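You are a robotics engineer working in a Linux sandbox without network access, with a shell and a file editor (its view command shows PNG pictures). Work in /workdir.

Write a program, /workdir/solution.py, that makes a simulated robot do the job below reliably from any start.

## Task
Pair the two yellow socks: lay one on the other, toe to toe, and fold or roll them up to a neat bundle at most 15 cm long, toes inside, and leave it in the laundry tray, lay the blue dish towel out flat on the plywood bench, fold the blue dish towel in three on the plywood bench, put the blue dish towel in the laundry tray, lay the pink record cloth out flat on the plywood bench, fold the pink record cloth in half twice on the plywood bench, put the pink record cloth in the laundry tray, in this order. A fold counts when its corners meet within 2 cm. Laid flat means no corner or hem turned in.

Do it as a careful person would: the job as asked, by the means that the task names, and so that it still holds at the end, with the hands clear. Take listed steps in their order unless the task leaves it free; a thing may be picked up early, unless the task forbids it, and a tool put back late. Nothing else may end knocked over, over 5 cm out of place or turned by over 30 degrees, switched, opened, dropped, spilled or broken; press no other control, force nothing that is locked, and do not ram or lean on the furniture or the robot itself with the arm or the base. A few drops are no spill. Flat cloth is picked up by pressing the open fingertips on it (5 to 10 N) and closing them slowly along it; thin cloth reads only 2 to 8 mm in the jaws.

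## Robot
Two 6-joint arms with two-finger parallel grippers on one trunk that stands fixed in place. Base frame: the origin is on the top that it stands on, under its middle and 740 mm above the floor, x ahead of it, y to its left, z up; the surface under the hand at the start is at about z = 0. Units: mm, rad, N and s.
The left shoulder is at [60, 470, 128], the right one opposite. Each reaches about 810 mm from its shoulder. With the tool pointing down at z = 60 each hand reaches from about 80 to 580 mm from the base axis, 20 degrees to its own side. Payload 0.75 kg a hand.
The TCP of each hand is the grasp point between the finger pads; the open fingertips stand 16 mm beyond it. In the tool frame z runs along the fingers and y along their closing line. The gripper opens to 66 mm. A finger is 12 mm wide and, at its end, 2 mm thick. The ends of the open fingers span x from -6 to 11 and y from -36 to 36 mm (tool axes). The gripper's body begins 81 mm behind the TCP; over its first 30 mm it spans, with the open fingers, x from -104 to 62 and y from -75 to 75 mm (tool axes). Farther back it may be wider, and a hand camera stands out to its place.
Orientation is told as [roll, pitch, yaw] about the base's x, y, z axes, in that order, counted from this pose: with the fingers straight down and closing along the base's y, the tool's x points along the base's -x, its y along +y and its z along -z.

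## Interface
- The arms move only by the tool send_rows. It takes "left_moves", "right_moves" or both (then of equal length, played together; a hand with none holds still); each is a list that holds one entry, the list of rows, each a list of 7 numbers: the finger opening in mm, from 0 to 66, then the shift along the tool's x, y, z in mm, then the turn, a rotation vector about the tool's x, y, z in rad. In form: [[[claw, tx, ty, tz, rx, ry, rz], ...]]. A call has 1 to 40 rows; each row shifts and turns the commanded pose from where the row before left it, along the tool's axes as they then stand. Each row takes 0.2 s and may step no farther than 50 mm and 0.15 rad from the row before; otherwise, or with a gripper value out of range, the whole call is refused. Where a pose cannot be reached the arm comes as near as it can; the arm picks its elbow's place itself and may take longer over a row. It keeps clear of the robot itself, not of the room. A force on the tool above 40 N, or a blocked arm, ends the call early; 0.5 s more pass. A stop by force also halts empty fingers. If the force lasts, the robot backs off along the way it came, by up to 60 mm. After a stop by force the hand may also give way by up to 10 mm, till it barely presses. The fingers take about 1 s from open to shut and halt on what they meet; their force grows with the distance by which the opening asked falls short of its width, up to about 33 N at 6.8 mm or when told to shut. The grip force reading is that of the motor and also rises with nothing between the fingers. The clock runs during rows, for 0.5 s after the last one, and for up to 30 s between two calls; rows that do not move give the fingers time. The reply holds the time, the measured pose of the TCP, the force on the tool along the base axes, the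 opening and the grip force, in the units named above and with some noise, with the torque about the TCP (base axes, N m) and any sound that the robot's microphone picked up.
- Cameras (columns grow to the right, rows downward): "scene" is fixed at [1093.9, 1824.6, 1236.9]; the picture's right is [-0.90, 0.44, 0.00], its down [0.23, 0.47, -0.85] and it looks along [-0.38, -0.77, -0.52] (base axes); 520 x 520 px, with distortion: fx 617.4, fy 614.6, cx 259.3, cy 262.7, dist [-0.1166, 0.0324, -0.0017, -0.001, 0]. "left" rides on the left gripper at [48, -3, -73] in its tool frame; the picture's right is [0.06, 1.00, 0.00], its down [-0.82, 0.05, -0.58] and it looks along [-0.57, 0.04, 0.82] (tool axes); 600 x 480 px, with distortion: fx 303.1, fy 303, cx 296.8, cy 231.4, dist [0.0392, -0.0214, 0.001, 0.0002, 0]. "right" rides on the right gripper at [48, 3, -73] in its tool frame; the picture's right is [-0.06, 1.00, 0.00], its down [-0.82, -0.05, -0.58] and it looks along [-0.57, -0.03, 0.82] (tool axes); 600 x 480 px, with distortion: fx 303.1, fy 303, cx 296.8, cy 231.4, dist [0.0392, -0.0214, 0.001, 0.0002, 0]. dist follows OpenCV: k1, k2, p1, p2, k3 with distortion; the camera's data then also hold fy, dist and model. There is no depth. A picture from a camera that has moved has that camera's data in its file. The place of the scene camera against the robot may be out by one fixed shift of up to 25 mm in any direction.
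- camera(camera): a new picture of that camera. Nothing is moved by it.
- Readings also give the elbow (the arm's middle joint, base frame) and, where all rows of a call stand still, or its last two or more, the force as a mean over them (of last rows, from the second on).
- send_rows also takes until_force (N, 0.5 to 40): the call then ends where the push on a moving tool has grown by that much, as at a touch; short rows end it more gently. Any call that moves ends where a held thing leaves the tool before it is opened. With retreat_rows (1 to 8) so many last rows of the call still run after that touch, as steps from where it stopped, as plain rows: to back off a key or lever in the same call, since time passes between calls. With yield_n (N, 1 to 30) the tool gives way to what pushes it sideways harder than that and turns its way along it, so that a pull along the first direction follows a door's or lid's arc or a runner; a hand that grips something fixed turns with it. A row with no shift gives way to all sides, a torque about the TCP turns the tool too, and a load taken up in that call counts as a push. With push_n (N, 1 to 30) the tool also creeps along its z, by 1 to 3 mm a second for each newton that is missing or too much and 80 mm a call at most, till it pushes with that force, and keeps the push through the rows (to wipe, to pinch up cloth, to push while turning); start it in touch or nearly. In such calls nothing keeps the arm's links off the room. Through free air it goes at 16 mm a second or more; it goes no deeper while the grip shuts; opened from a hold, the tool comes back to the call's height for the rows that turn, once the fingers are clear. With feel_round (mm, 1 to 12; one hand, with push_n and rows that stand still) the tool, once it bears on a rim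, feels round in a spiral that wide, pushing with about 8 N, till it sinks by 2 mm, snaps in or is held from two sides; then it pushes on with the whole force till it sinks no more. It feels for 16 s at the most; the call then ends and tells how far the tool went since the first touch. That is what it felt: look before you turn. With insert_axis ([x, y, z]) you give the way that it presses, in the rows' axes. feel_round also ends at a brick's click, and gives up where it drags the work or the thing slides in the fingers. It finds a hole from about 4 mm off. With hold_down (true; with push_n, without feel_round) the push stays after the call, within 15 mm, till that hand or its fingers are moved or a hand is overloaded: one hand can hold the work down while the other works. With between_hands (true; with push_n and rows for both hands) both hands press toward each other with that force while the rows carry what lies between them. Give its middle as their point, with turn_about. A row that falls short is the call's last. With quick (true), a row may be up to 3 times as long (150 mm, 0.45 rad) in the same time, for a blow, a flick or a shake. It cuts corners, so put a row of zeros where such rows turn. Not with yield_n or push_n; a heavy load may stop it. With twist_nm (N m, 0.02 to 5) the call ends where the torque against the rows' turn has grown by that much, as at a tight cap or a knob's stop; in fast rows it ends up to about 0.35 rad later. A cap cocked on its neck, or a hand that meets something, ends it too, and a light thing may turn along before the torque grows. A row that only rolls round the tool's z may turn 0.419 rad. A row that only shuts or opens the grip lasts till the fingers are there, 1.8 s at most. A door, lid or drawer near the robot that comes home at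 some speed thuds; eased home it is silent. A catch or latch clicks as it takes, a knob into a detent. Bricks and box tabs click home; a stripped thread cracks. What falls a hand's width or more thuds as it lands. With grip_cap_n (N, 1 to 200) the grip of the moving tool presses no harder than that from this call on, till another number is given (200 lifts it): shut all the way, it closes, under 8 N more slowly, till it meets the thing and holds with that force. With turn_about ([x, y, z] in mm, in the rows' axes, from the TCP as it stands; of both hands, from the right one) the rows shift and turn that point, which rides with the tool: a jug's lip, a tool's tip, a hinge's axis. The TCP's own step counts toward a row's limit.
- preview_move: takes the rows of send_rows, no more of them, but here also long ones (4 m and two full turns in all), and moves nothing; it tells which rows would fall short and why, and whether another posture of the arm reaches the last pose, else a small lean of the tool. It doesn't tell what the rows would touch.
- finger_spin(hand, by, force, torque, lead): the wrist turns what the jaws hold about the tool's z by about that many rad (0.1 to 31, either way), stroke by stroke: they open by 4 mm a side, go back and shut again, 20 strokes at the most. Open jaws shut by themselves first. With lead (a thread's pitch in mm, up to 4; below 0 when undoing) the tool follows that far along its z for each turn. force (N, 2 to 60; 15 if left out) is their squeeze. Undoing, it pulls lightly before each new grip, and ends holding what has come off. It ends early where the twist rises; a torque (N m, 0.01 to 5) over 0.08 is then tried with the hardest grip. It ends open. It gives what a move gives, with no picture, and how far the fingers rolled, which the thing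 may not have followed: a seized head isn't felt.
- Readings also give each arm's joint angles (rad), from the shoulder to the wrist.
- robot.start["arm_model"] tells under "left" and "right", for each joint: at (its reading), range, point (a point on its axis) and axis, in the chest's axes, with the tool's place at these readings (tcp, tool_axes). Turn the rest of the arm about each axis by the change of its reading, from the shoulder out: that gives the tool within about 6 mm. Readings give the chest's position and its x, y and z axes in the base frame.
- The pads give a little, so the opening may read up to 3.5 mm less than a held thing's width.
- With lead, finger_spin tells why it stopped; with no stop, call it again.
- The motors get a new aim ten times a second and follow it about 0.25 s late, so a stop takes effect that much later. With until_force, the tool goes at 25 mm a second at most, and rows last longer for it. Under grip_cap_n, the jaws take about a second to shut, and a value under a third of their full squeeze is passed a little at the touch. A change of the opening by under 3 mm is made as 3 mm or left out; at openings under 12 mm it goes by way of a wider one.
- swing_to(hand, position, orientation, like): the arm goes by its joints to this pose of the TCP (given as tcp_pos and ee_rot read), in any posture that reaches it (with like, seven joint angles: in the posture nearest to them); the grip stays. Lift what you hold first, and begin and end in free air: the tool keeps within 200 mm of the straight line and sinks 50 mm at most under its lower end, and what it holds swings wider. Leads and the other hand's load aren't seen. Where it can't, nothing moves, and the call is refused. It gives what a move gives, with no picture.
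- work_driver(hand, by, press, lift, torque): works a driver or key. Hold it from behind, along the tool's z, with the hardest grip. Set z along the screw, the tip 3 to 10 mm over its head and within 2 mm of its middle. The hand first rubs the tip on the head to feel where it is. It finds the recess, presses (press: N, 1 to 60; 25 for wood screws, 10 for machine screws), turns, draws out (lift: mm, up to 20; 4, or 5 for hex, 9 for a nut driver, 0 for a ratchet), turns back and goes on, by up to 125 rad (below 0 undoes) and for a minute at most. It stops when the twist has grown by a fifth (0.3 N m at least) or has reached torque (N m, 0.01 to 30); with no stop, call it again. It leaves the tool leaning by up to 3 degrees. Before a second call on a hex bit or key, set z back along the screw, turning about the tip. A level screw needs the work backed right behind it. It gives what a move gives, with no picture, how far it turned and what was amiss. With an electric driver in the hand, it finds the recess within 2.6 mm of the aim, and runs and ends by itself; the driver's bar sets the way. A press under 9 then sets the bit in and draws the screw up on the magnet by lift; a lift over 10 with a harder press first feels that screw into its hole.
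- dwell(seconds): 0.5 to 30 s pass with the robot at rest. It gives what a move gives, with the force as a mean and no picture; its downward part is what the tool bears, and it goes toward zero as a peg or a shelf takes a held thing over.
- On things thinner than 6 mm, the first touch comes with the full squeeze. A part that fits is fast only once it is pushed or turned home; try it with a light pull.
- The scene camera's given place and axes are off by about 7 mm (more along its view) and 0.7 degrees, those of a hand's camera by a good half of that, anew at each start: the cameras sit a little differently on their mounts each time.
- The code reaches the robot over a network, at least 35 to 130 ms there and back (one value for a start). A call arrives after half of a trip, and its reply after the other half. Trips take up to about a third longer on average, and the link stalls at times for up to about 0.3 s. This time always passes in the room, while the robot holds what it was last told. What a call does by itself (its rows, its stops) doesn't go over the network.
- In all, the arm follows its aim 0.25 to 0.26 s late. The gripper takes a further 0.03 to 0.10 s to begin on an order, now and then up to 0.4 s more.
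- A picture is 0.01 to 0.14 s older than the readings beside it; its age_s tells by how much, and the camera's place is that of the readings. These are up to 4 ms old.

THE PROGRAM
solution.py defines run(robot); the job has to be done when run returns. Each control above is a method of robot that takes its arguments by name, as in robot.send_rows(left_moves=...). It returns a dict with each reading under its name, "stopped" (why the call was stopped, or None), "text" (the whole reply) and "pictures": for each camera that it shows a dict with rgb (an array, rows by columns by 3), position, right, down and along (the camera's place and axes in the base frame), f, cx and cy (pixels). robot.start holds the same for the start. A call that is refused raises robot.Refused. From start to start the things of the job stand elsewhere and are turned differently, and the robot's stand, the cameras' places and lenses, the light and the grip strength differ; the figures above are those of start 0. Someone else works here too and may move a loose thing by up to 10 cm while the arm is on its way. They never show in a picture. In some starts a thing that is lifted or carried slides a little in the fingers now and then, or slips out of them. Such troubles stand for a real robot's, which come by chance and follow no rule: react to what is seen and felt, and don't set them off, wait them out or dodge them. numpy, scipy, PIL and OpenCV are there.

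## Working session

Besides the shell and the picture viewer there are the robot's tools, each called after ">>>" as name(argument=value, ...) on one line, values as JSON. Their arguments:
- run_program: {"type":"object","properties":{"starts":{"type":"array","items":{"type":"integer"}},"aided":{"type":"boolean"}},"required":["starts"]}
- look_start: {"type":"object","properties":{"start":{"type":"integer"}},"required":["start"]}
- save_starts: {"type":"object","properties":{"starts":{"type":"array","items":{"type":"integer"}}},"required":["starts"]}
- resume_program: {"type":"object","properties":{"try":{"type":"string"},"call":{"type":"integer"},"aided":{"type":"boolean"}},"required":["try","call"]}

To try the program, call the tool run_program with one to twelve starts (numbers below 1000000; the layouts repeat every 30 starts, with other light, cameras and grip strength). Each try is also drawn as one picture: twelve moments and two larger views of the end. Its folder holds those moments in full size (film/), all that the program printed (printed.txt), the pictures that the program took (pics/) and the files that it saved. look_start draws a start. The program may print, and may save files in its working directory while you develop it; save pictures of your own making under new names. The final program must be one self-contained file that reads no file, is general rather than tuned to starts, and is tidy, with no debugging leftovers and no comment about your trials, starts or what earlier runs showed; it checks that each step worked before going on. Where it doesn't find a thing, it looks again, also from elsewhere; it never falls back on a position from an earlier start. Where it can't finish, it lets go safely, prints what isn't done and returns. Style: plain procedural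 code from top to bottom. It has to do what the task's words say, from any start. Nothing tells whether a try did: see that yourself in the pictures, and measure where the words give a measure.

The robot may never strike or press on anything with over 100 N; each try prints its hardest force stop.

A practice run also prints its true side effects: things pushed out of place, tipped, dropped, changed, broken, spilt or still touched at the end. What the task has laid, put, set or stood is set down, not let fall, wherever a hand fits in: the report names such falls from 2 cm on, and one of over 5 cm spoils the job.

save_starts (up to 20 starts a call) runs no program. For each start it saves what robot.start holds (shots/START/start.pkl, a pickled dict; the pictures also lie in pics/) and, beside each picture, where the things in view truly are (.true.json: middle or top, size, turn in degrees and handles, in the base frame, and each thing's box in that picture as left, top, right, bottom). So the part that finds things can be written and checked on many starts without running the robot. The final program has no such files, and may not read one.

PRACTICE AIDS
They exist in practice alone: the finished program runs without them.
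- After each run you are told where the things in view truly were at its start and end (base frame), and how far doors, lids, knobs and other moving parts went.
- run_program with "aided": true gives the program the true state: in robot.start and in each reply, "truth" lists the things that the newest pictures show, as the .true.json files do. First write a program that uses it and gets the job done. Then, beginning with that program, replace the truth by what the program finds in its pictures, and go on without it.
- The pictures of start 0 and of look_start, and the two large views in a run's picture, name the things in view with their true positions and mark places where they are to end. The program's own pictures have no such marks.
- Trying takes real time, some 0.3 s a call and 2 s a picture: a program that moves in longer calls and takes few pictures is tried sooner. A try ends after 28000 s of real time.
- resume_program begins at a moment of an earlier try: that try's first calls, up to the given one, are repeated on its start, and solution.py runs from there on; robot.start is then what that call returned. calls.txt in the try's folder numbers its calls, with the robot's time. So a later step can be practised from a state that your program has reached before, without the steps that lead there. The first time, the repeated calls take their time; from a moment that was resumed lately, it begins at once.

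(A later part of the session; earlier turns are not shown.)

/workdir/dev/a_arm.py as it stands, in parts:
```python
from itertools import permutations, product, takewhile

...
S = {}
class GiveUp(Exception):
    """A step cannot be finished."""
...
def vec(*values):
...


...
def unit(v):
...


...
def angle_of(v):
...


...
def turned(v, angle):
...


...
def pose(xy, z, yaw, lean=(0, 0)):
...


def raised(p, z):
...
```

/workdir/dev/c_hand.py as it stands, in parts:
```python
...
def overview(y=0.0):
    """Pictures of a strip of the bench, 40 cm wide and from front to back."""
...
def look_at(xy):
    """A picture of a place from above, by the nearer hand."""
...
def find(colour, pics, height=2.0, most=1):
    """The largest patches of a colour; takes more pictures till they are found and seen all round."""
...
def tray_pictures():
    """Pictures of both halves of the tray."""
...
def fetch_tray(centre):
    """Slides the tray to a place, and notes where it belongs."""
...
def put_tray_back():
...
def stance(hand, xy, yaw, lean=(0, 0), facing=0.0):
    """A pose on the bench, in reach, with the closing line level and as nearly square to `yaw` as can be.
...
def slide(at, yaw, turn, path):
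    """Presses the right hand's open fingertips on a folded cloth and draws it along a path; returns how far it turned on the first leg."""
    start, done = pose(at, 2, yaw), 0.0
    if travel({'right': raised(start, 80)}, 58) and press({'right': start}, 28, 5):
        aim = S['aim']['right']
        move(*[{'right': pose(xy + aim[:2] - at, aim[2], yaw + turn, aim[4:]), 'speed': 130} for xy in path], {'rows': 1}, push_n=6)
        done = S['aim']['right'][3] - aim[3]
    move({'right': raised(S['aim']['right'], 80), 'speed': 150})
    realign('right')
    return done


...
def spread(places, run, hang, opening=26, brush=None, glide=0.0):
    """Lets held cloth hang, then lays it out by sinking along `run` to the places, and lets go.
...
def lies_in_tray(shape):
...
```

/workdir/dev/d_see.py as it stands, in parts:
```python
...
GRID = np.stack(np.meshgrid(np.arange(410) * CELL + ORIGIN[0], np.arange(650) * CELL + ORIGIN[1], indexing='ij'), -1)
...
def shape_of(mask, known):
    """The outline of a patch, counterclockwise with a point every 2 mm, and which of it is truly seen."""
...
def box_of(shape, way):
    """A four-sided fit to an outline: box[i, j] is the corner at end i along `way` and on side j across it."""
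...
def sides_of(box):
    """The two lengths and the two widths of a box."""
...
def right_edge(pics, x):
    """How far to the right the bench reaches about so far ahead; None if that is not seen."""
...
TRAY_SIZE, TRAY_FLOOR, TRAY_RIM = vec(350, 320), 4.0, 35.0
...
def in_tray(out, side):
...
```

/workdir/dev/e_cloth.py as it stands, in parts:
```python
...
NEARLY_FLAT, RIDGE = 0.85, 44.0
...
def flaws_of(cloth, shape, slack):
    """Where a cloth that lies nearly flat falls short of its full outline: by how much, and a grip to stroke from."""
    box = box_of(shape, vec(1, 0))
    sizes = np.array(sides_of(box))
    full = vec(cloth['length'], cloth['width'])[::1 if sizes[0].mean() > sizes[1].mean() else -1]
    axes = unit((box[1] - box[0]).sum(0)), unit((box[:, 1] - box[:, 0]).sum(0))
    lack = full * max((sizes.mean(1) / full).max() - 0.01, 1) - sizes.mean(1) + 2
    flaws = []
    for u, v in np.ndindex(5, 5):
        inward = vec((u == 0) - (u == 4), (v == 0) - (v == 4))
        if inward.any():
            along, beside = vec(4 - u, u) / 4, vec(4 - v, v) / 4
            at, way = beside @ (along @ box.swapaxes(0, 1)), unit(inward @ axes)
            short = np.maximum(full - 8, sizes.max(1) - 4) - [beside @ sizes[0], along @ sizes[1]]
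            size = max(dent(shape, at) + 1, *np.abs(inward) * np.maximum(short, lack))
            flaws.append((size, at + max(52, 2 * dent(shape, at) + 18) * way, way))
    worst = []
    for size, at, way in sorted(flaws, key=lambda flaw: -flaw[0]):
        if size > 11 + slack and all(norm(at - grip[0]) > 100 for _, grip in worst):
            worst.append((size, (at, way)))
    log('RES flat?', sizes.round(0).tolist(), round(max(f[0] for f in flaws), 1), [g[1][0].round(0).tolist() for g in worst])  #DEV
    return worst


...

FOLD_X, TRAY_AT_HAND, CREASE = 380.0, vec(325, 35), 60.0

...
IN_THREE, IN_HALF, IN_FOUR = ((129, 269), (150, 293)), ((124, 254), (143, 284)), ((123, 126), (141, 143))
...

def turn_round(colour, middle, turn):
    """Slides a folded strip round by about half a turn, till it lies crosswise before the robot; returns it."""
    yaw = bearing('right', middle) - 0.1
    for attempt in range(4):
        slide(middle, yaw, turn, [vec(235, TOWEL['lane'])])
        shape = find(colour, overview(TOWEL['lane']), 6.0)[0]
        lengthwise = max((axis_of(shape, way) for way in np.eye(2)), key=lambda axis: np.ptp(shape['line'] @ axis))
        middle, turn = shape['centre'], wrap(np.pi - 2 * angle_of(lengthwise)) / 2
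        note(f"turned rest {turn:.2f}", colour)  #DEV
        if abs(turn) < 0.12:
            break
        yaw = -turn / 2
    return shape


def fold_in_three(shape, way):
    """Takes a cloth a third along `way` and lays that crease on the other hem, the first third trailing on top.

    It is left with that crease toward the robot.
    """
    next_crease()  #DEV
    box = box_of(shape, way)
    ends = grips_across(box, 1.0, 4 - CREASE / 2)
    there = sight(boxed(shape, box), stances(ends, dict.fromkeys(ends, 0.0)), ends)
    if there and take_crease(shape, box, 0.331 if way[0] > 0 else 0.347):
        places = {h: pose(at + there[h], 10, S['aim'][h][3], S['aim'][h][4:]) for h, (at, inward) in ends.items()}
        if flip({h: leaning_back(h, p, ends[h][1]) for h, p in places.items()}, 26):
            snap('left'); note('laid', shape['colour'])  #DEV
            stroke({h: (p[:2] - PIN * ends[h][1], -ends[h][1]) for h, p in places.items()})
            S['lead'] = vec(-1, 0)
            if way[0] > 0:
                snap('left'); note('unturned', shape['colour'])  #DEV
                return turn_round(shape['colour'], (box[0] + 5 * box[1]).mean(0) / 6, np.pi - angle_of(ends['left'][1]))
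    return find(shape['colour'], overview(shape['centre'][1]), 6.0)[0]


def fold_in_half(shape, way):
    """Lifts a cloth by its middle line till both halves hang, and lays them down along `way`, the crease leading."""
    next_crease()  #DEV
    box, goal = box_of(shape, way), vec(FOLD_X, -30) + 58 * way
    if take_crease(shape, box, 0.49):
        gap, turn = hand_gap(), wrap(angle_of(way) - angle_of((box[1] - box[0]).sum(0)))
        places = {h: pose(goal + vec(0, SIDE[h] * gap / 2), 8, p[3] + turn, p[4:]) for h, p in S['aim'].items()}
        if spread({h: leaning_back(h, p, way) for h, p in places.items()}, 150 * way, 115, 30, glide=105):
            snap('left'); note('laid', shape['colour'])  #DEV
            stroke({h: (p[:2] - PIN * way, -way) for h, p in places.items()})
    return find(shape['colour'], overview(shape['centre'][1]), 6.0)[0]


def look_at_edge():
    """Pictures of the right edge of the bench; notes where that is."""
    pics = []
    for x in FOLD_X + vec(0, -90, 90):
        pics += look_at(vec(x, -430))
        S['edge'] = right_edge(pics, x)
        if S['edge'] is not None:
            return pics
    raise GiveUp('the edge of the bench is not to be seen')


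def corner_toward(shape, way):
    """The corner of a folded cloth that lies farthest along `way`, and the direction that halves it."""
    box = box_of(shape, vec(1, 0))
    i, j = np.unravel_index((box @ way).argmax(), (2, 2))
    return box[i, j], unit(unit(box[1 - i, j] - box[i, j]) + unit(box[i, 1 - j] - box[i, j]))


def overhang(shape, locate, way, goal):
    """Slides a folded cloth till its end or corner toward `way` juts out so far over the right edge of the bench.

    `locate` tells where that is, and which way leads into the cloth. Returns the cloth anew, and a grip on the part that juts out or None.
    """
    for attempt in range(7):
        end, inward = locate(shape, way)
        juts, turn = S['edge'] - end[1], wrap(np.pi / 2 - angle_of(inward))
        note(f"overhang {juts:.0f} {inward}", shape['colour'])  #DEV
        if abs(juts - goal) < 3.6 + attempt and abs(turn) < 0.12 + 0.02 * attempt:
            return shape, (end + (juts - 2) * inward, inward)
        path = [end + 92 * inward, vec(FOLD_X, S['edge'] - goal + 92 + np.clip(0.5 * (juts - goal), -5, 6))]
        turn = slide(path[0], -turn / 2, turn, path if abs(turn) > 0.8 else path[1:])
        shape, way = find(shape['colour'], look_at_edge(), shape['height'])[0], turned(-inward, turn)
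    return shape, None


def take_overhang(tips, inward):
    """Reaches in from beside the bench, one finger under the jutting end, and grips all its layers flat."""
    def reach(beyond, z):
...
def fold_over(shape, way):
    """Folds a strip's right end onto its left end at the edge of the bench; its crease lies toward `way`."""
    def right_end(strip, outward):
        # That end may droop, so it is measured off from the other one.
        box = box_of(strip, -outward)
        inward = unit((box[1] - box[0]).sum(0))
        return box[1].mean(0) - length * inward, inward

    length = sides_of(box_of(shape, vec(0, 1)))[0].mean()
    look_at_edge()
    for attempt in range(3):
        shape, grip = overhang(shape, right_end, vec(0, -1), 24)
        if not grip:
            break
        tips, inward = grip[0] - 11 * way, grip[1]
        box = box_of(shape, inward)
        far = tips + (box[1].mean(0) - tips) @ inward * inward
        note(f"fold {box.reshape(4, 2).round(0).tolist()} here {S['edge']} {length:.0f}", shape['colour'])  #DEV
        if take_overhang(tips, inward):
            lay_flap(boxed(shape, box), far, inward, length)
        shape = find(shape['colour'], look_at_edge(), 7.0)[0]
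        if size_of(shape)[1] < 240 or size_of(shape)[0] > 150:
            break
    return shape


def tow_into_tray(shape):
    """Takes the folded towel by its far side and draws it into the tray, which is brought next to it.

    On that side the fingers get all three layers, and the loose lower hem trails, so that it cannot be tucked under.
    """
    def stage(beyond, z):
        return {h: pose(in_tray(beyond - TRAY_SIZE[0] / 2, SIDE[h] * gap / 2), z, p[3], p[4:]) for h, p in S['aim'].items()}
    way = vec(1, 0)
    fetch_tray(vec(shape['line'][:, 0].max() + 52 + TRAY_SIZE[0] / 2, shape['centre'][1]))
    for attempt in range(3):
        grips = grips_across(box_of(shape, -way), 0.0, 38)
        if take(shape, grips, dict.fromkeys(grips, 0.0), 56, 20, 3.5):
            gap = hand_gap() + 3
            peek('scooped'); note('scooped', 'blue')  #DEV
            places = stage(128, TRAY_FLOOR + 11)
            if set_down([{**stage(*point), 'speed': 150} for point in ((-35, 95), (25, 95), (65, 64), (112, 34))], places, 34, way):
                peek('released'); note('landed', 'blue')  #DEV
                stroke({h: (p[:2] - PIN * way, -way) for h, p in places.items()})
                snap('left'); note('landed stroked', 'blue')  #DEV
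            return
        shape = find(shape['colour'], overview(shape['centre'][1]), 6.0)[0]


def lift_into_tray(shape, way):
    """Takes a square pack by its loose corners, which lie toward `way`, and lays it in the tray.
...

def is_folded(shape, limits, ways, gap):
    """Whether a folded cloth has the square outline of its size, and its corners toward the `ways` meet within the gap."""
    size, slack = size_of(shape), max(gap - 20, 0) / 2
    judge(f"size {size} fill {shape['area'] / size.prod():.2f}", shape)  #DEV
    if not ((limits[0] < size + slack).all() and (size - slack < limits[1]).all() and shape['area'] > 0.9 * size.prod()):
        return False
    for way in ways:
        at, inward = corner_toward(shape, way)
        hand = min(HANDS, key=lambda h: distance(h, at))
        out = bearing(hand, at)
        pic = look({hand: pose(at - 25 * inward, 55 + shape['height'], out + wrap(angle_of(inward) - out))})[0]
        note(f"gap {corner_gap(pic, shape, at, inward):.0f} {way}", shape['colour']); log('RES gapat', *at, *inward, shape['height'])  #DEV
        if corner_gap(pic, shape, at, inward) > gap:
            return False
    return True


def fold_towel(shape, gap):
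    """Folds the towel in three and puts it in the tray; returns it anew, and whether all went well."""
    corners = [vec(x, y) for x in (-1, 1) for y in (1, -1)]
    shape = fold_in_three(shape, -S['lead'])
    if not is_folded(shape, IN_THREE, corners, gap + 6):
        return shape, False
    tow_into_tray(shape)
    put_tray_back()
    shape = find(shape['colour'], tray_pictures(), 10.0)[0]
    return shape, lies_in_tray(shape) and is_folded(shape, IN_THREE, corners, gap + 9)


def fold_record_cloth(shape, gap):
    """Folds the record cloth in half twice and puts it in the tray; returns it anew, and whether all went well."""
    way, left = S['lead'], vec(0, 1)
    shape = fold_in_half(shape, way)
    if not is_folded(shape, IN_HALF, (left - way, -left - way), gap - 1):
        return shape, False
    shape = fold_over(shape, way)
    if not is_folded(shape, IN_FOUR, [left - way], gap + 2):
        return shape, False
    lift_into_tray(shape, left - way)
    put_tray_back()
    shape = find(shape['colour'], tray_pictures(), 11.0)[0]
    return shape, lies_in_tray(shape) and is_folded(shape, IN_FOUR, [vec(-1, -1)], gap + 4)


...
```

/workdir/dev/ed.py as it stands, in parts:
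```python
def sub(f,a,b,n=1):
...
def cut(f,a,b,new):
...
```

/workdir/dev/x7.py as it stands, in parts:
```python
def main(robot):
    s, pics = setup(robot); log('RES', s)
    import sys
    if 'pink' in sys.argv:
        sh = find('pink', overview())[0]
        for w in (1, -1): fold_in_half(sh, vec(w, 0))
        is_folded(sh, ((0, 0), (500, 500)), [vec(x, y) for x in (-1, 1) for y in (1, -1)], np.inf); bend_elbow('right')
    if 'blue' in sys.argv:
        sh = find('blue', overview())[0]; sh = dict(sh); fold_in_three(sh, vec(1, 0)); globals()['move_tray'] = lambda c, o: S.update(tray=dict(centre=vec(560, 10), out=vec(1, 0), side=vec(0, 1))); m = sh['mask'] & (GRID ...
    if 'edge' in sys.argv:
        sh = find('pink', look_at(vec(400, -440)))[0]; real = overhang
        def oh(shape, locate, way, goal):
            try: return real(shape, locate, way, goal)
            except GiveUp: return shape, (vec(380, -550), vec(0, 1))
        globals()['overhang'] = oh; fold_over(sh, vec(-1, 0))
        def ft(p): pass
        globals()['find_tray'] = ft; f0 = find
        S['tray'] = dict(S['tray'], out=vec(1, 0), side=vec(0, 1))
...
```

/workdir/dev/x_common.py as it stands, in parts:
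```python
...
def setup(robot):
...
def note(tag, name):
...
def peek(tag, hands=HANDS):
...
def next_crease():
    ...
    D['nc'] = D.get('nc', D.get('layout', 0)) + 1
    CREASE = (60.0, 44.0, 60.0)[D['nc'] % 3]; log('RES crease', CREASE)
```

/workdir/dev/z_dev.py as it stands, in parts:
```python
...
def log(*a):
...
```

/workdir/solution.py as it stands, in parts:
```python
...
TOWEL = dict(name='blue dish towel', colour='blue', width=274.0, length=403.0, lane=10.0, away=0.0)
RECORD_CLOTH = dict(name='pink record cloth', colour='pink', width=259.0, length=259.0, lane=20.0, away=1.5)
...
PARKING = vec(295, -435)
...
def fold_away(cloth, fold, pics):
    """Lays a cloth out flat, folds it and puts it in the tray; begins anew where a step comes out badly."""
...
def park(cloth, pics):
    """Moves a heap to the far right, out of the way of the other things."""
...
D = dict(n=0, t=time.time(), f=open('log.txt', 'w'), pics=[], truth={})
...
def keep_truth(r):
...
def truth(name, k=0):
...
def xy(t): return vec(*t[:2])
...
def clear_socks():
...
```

View /workdir/pics/v.png

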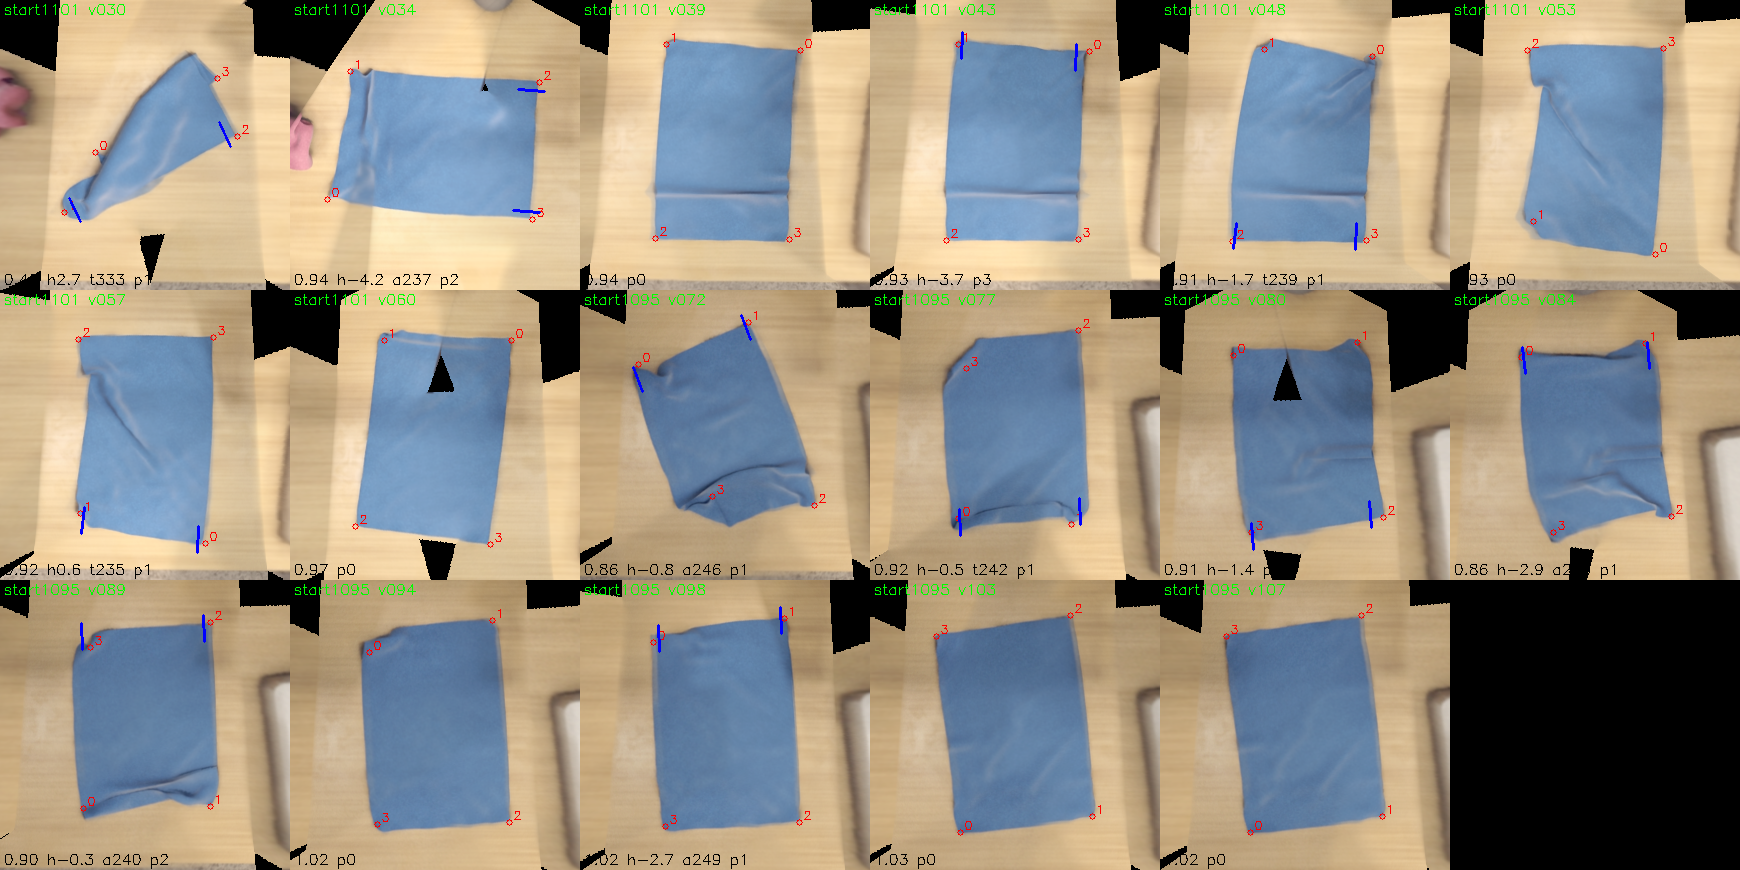

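```bash
cd /workdir/dev; mkdir -p old16; cp a_arm.py b_cam.py d_see.py c_hand.py e_cloth.py f_sock.py g_run.py old16/
python3 - <<'EOF'
from ed import *
sub(a_,"from itertools import","from functools import partial\nfrom itertools import")
sub(e,"FOLD_X, TRAY_AT_HAND, CREASE = 380.0, vec(325, 35), 60.0","""LEFT, RIGHT = vec(0, 1), vec(0, -1)

# By colour, how far ahead a cloth is taken over the edge of the bench, and where the tray is brought for it.
BRINK = {'blue': 510.0, 'pink': 380.0}
TRAY_AT_HAND = {'blue': vec(400, -30), 'pink': vec(325, 35)}""")
sub(e,"CREASE","RIDGE",0)
sub(e,"    next_crease()  #DEV\n","    log('RES crease', RIDGE)  #DEV\n",0)
sub(e,"max((sizes.mean(1) / full).max() - 0.01, 1)","np.clip((sizes.mean(1) / full).max() - 0.01, 1, 1.025)")
cut(e,"def turn_round(","def fold_in_three","")
cut(e,"""    \"\"\"Takes a cloth a third along""","    log('RES crease'","""    \"\"\"Takes a cloth a third along `way` and lays that crease on the other hem, the first third trailing on top.\"\"\"
""")
cut(e,"            S['lead'] = vec(-1, 0)\n","    return find(shape['colour'], overview(shape['centre'][1]), 6.0)[0]\n\n\ndef fold_in_half","            S['lead'] = way\n")
sub(e,"vec(FOLD_X, -30) + 58 * way","vec(BRINK[shape['colour']], -30) + 58 * way")
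cut(e,"def look_at_edge():","def corner_toward",'''def look_at_edge(colour):
    """Pictures of the right edge of the bench; notes where that is."""
    pics = []
    for x in BRINK[colour] + vec(0, -90, 90):
        pics += look_at(vec(x, -430))
        S['edge'] = right_edge(pics, x)
        if S['edge'] is not None:
            return pics
    raise GiveUp('the edge of the bench is not to be seen')


def find_at_edge(colour):
    return find(colour, look_at_edge(colour), 7.0)[0]


def end_toward(strip, way, length):
    """The middle of a strip's end toward `way`, measured off from the other one since it may droop, and the way into the strip."""
    box = box_of(strip, -way)
    inward = unit((box[1] - box[0]).sum(0))
    return box[1].mean(0) - length * inward, inward


''')
cut(e,"        path = [end + 92 * inward","    return shape, None","""        at, x = end + 92 * inward, BRINK[shape['colour']]
        path = [at] * (abs(turn) > 0.8) + [vec(x, -150)] * int(at[1] > -150)
        turn = slide(at, -turn / 2, turn, path + [vec(x, S['edge'] - goal + 92 + np.clip(0.5 * (juts - goal), -5, 6))])
        shape, way = find_at_edge(shape['colour']), turned(-inward, turn)
""")
sub(e,"[at] * (abs(turn) > 0.8)","[at] * int(abs(turn) > 0.8)")
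cut(e,"    def right_end(strip","        if not grip:","""    length = sides_of(box_of(shape, LEFT))[0].mean()
    look_at_edge(shape['colour'])
    for attempt in range(3):
        shape, grip = overhang(shape, partial(end_toward, length=length), RIGHT, 24)
""")
sub(e,"        shape = find(shape['colour'], look_at_edge(), 7.0)[0]\n","        shape = find_at_edge(shape['colour'])\n")
cut(e,"def tow_into_tray","def is_folded",'''def lift_into_tray(colour, locate, way, goal, spot, trailing, hang, run):
    """Takes a pack by the end or corner toward `way` and lays that at a spot in the tray, the rest trailing; returns it anew.

    Only the right hand gets a finger under a pack, at the edge of the bench, so the tray is brought within its reach.
    `spot` and `trailing` are told along the tray's axes.
    """
    fetch_tray(TRAY_AT_HAND[colour])
    trailing = turned(trailing, angle_of(S['tray']['out']))
    for way in (way, RIGHT, RIGHT):
        grip = overhang(find_at_edge(colour), locate, way, goal)[1]
        if grip and take_overhang(*grip):
            place = pose(in_tray(*spot), TRAY_FLOOR + 14, angle_of(trailing) - np.pi / 2, 0.7 * trailing)
            peek('lifted', ['right']); note('scooped', colour)  #DEV
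            spread({'right': place}, -run * trailing, hang, 24)
            peek('landed', ['right']); note('landed', colour)  #DEV
            break
    put_tray_back()
    return find(colour, tray_pictures(), 10.0)[0]


''')
cut(e,"    tow_into_tray(shape)","    return shape, lies_in_tray(shape) and is_folded(shape, IN_THREE","""    length = sides_of(box_of(shape, LEFT))[0].mean()
    end = partial(end_toward, length=length)
    look_at_edge(shape['colour'])
    overhang(shape, end, RIGHT, 26)
    shape = lift_into_tray(shape['colour'], end, RIGHT, 26, (-88, 21 - length / 2), LEFT, length - 24, length + 35)
""")
cut(e,"    lift_into_tray(shape, left - way)","    return shape, lies_in_tray(shape) and is_folded(shape, IN_FOUR","""    shape = lift_into_tray(shape['colour'], corner_toward, LEFT - way, 33, (40, -114), unit(vec(1, 1)), 165, 180)
""")
sub(e,"    way, left = S['lead'], vec(0, 1)\n","    way = S['lead']\n")
sub(e,"(left - way, -left - way)","(LEFT - way, RIGHT - way)")
sub(e,"[left - way]","[LEFT - way]")
sub(c,"start, done = pose(at, 2, yaw), 0.0","start, done = raised(stance('right', at, yaw, facing=yaw), 2), 0.0")
sub(c,"aim[2], yaw + turn, aim[4:])","aim[2], aim[3] + turn, aim[4:])")
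open('x7.py','w').write('''def main(robot):
    s, pics = setup(robot); log('RES', s)
    import sys
    G = globals(); real = overhang
    def oh(shape, locate, way, goal):
        end, inward = locate(shape, way); x = BRINK[shape['colour']]
        for at in (vec(505, -36), vec(235, -36), vec(x, -480)): log('RES slid', slide(at, 0.02, -0.04, [vec(x, -150)] * int(at[1] > -150) + [vec(x, -480)]), S['aim']['right'])
        return shape, (vec(x, -548), vec(0, 1))
    sh = find('blue', overview())[0]
    G['find_at_edge'] = lambda c: dict(sh, colour=c); S['edge'] = -545
    try: overhang(sh, partial(end_toward, length=280), RIGHT, 26)
    except GiveUp: pass
    G['overhang'] = oh; G['move_tray'] = lambda c, o: S.update(tray=dict(centre=c, out=vec(1, 0), side=vec(0, 1))); G['is_folded'] = lambda *a: True
    G['fold_in_three'] = lambda sh, w: dict(sh, **shape_of(sh['mask'] & (GRID[..., 0] < 300), sh['known']))
    fold_towel(sh, 20); log('RES towel done')
    G['fold_in_half'] = lambda sh, w: dict(sh, colour='pink'); fold_record_cloth(sh, 20); log('RES pink done')
''')
EOF
grep -n "FOLD_X" *.py | grep -v "^x\|g_dev"; python3 build.py x7 >/dev/null; python3 dry.py 0 blue 2>&1 | tail -2; grep -n "crashed\|Error\|unreachable\|done\|slid" /tmp/dry/log.txt | cut -c1-150; grep -A14 "RES gripped" /tmp/dry/log.txt | head -16 | cut -c1-170
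```

```text
86:RES slid -0.04 [ 507.85 -482.09   80.     -0.02    0.44    0.01]
93:RES slid -0.04 [ 508.88 -482.78   80.     -0.02   -0.01   -0.01]
100:RES slid -0.04 [ 507.   -479.93   80.     -0.02   -0.01    0.  ]
112:RES slid -0.04 [ 507.85 -482.1    80.     -0.02    0.44    0.01]
119:RES slid -0.04 [ 508.88 -482.78   80.     -0.02   -0.01   -0.01]
126:RES slid -0.04 [ 507.   -479.93   80.     -0.02   -0.01    0.  ]
147:RES towel done
156:RES slid -0.04 [ 377.85 -482.1    80.     -0.02    0.44    0.01]
163:RES slid -0.04 [ 378.88 -482.78   80.     -0.02   -0.01   -0.01]
170:RES slid -0.04 [ 377.   -479.9    80.     -0.02   -0.01    0.  ]
178:RES unreachable {'left': array([388.  , 395.  , 360.  ,  -1.57,   0.12,   0.  ]), 'right': array([369.  , -48.05, 449.4 ,   0.  ,   0.  ,   0.1 ])
179:RES unreachable {'left': array([388.  , 395.  , 360.  ,  -1.57,   0.12,   0.  ]), 'right': array([369.  , -48.05, 449.4 ,   0.  ,   0.  ,   0.1 ])
180:RES unreachable {'left': array([388.  , 395.  , 360.  ,  -1.57,   0.12,   0.  ]), 'right': array([369.  , -48.05, 449.4 ,   0.  ,   0.  ,   0.1 ])
181:RES unreachable {'left': array([388.  , 395.  , 360.  ,  -1.57,   0.12,   0.  ]), 'right': array([369.  , -48.05, 449.4 ,   0.  ,   0.  ,   0.1 ])
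196:RES slid -0.04 [ 377.85 -482.1    80.     -0.02    0.44    0.01]
203:RES slid -0.04 [ 378.88 -482.78   80.     -0.02   -0.01   -0.01]
210:RES slid -0.04 [ 377.   -479.9    80.     -0.02   -0.01    0.  ]
229:RES pink done
RES gripped [ 0. -0. -0.  0. -0.  0.] 2/20
[116] cam right
RES scooped view 0 t 148.5 [[550, -447, 1], [510, -336, 1], [518, -180, 1], [544, -315, 45]] open 0.21 top 71.0 size None
[117] rows=27 t=154.5 real=4   | r [ 312. -137.   36.] [ 0.  -0.   0.7] lag[ 0. -0. -0.] Fz=10 op=2/20
[118] rows=2 t=155.5 real=4   | r [ 312. -147.    8.] [ 0.  -0.   0.7] lag[ 0. -0. -0.] Fz=10 op=2/20
RES down {'right': array([  0.,   0., -10.])}
[119] rows=3 t=156.7 real=4   | r [ 312. -186.   68.] [ 0.  -0.   0.7] lag[ 0. -0. -0.] Fz=10 op=24.0/0
[120] cam right
RES landed view 0 t 156.7 [[550, -447, 1], [510, -336, 1], [518, -180, 1], [544, -315, 45]] open 0.21 top 71.0 size None
[121] rows=9 t=159.1 real=4   | l [388. 505. 360.] [ 1.57  0.12 -0.  ] lag[-0. -0. -0.] Fz=10 op=66.0/0
[122] cam left
[123] rows=9 t=161.5 real=4   | l [388. 395. 360.] [-1.57  0.12 -0.  ] lag[-0. -0. -0.] Fz=10 op=66.0/0
[124] cam left
[125] rows=6 t=163.2 real=4   | r [170. -87. 320.] [1.32 0.   0.  ] lag[-0. -0. -0.] Fz=10 op=66.0/0
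[126] cam right
--
```

View /workdir/runs/045_start1101/film.png

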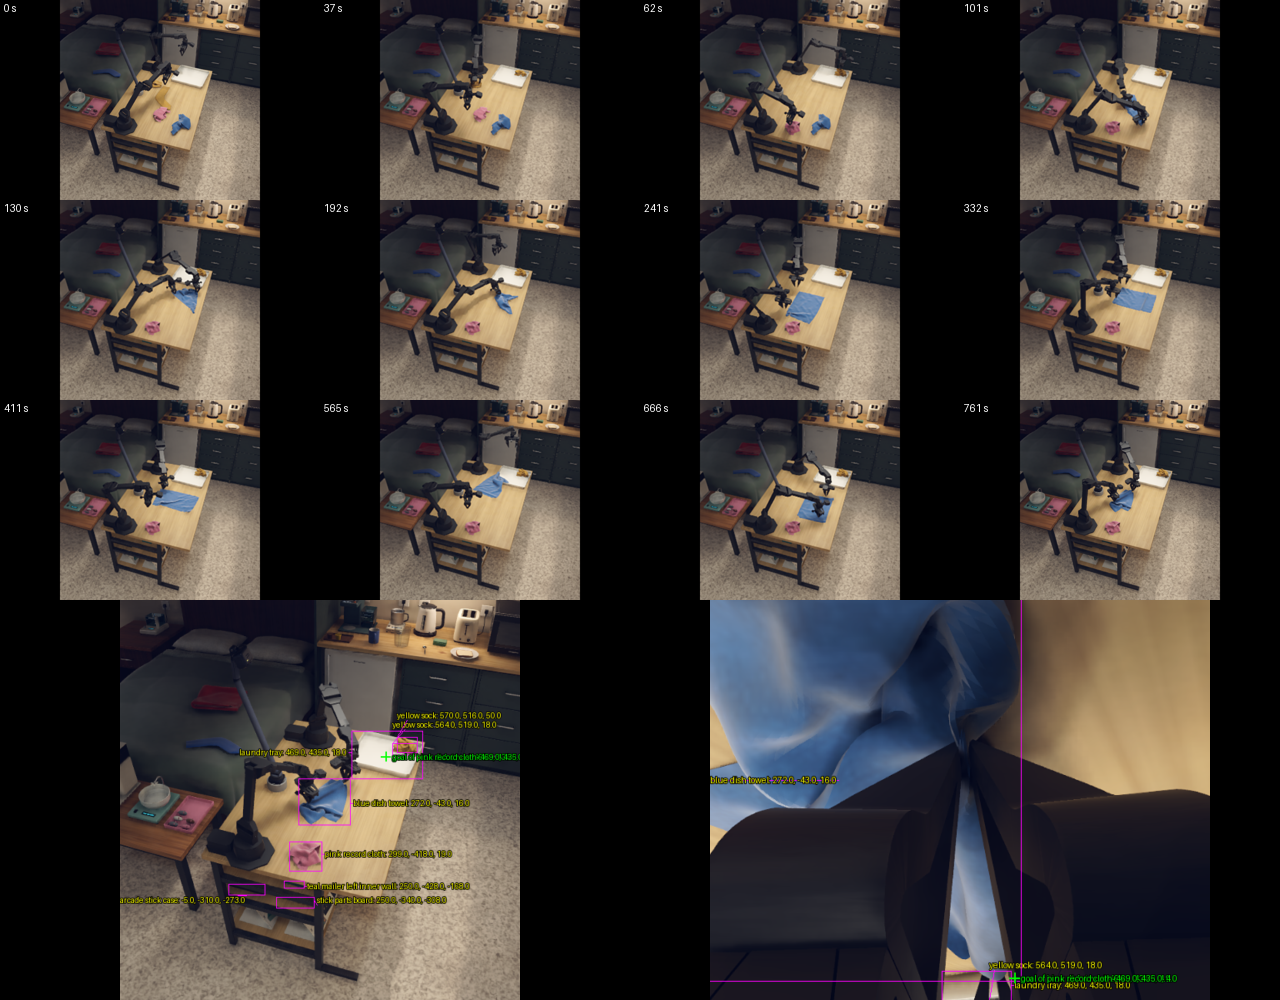

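```bash
cd /workdir/dev; cat > x18.py <<'EOF'
def main(robot):
    keep_truth(robot.start); D['cap'] = 480
    s, pics = setup(robot); log('RES', s)
    clear_socks()
    heap = xy(truth('blue')['centre']); park(RECORD_CLOTH, look_at(xy(truth('pink')['centre'])))
    fold_away(TOWEL, lambda shape, gap: fold_towel(shape, 32), look_at(heap)); log('RES done b', S['last']['time_s'])
    fold_away(RECORD_CLOTH, fold_record_cloth, look_at(PARKING)); log('RES done p', S['last']['time_s'])
EOF
python3 build.py x18; python3 -m py_compile ../solution.py
```

```text
(no output)
```

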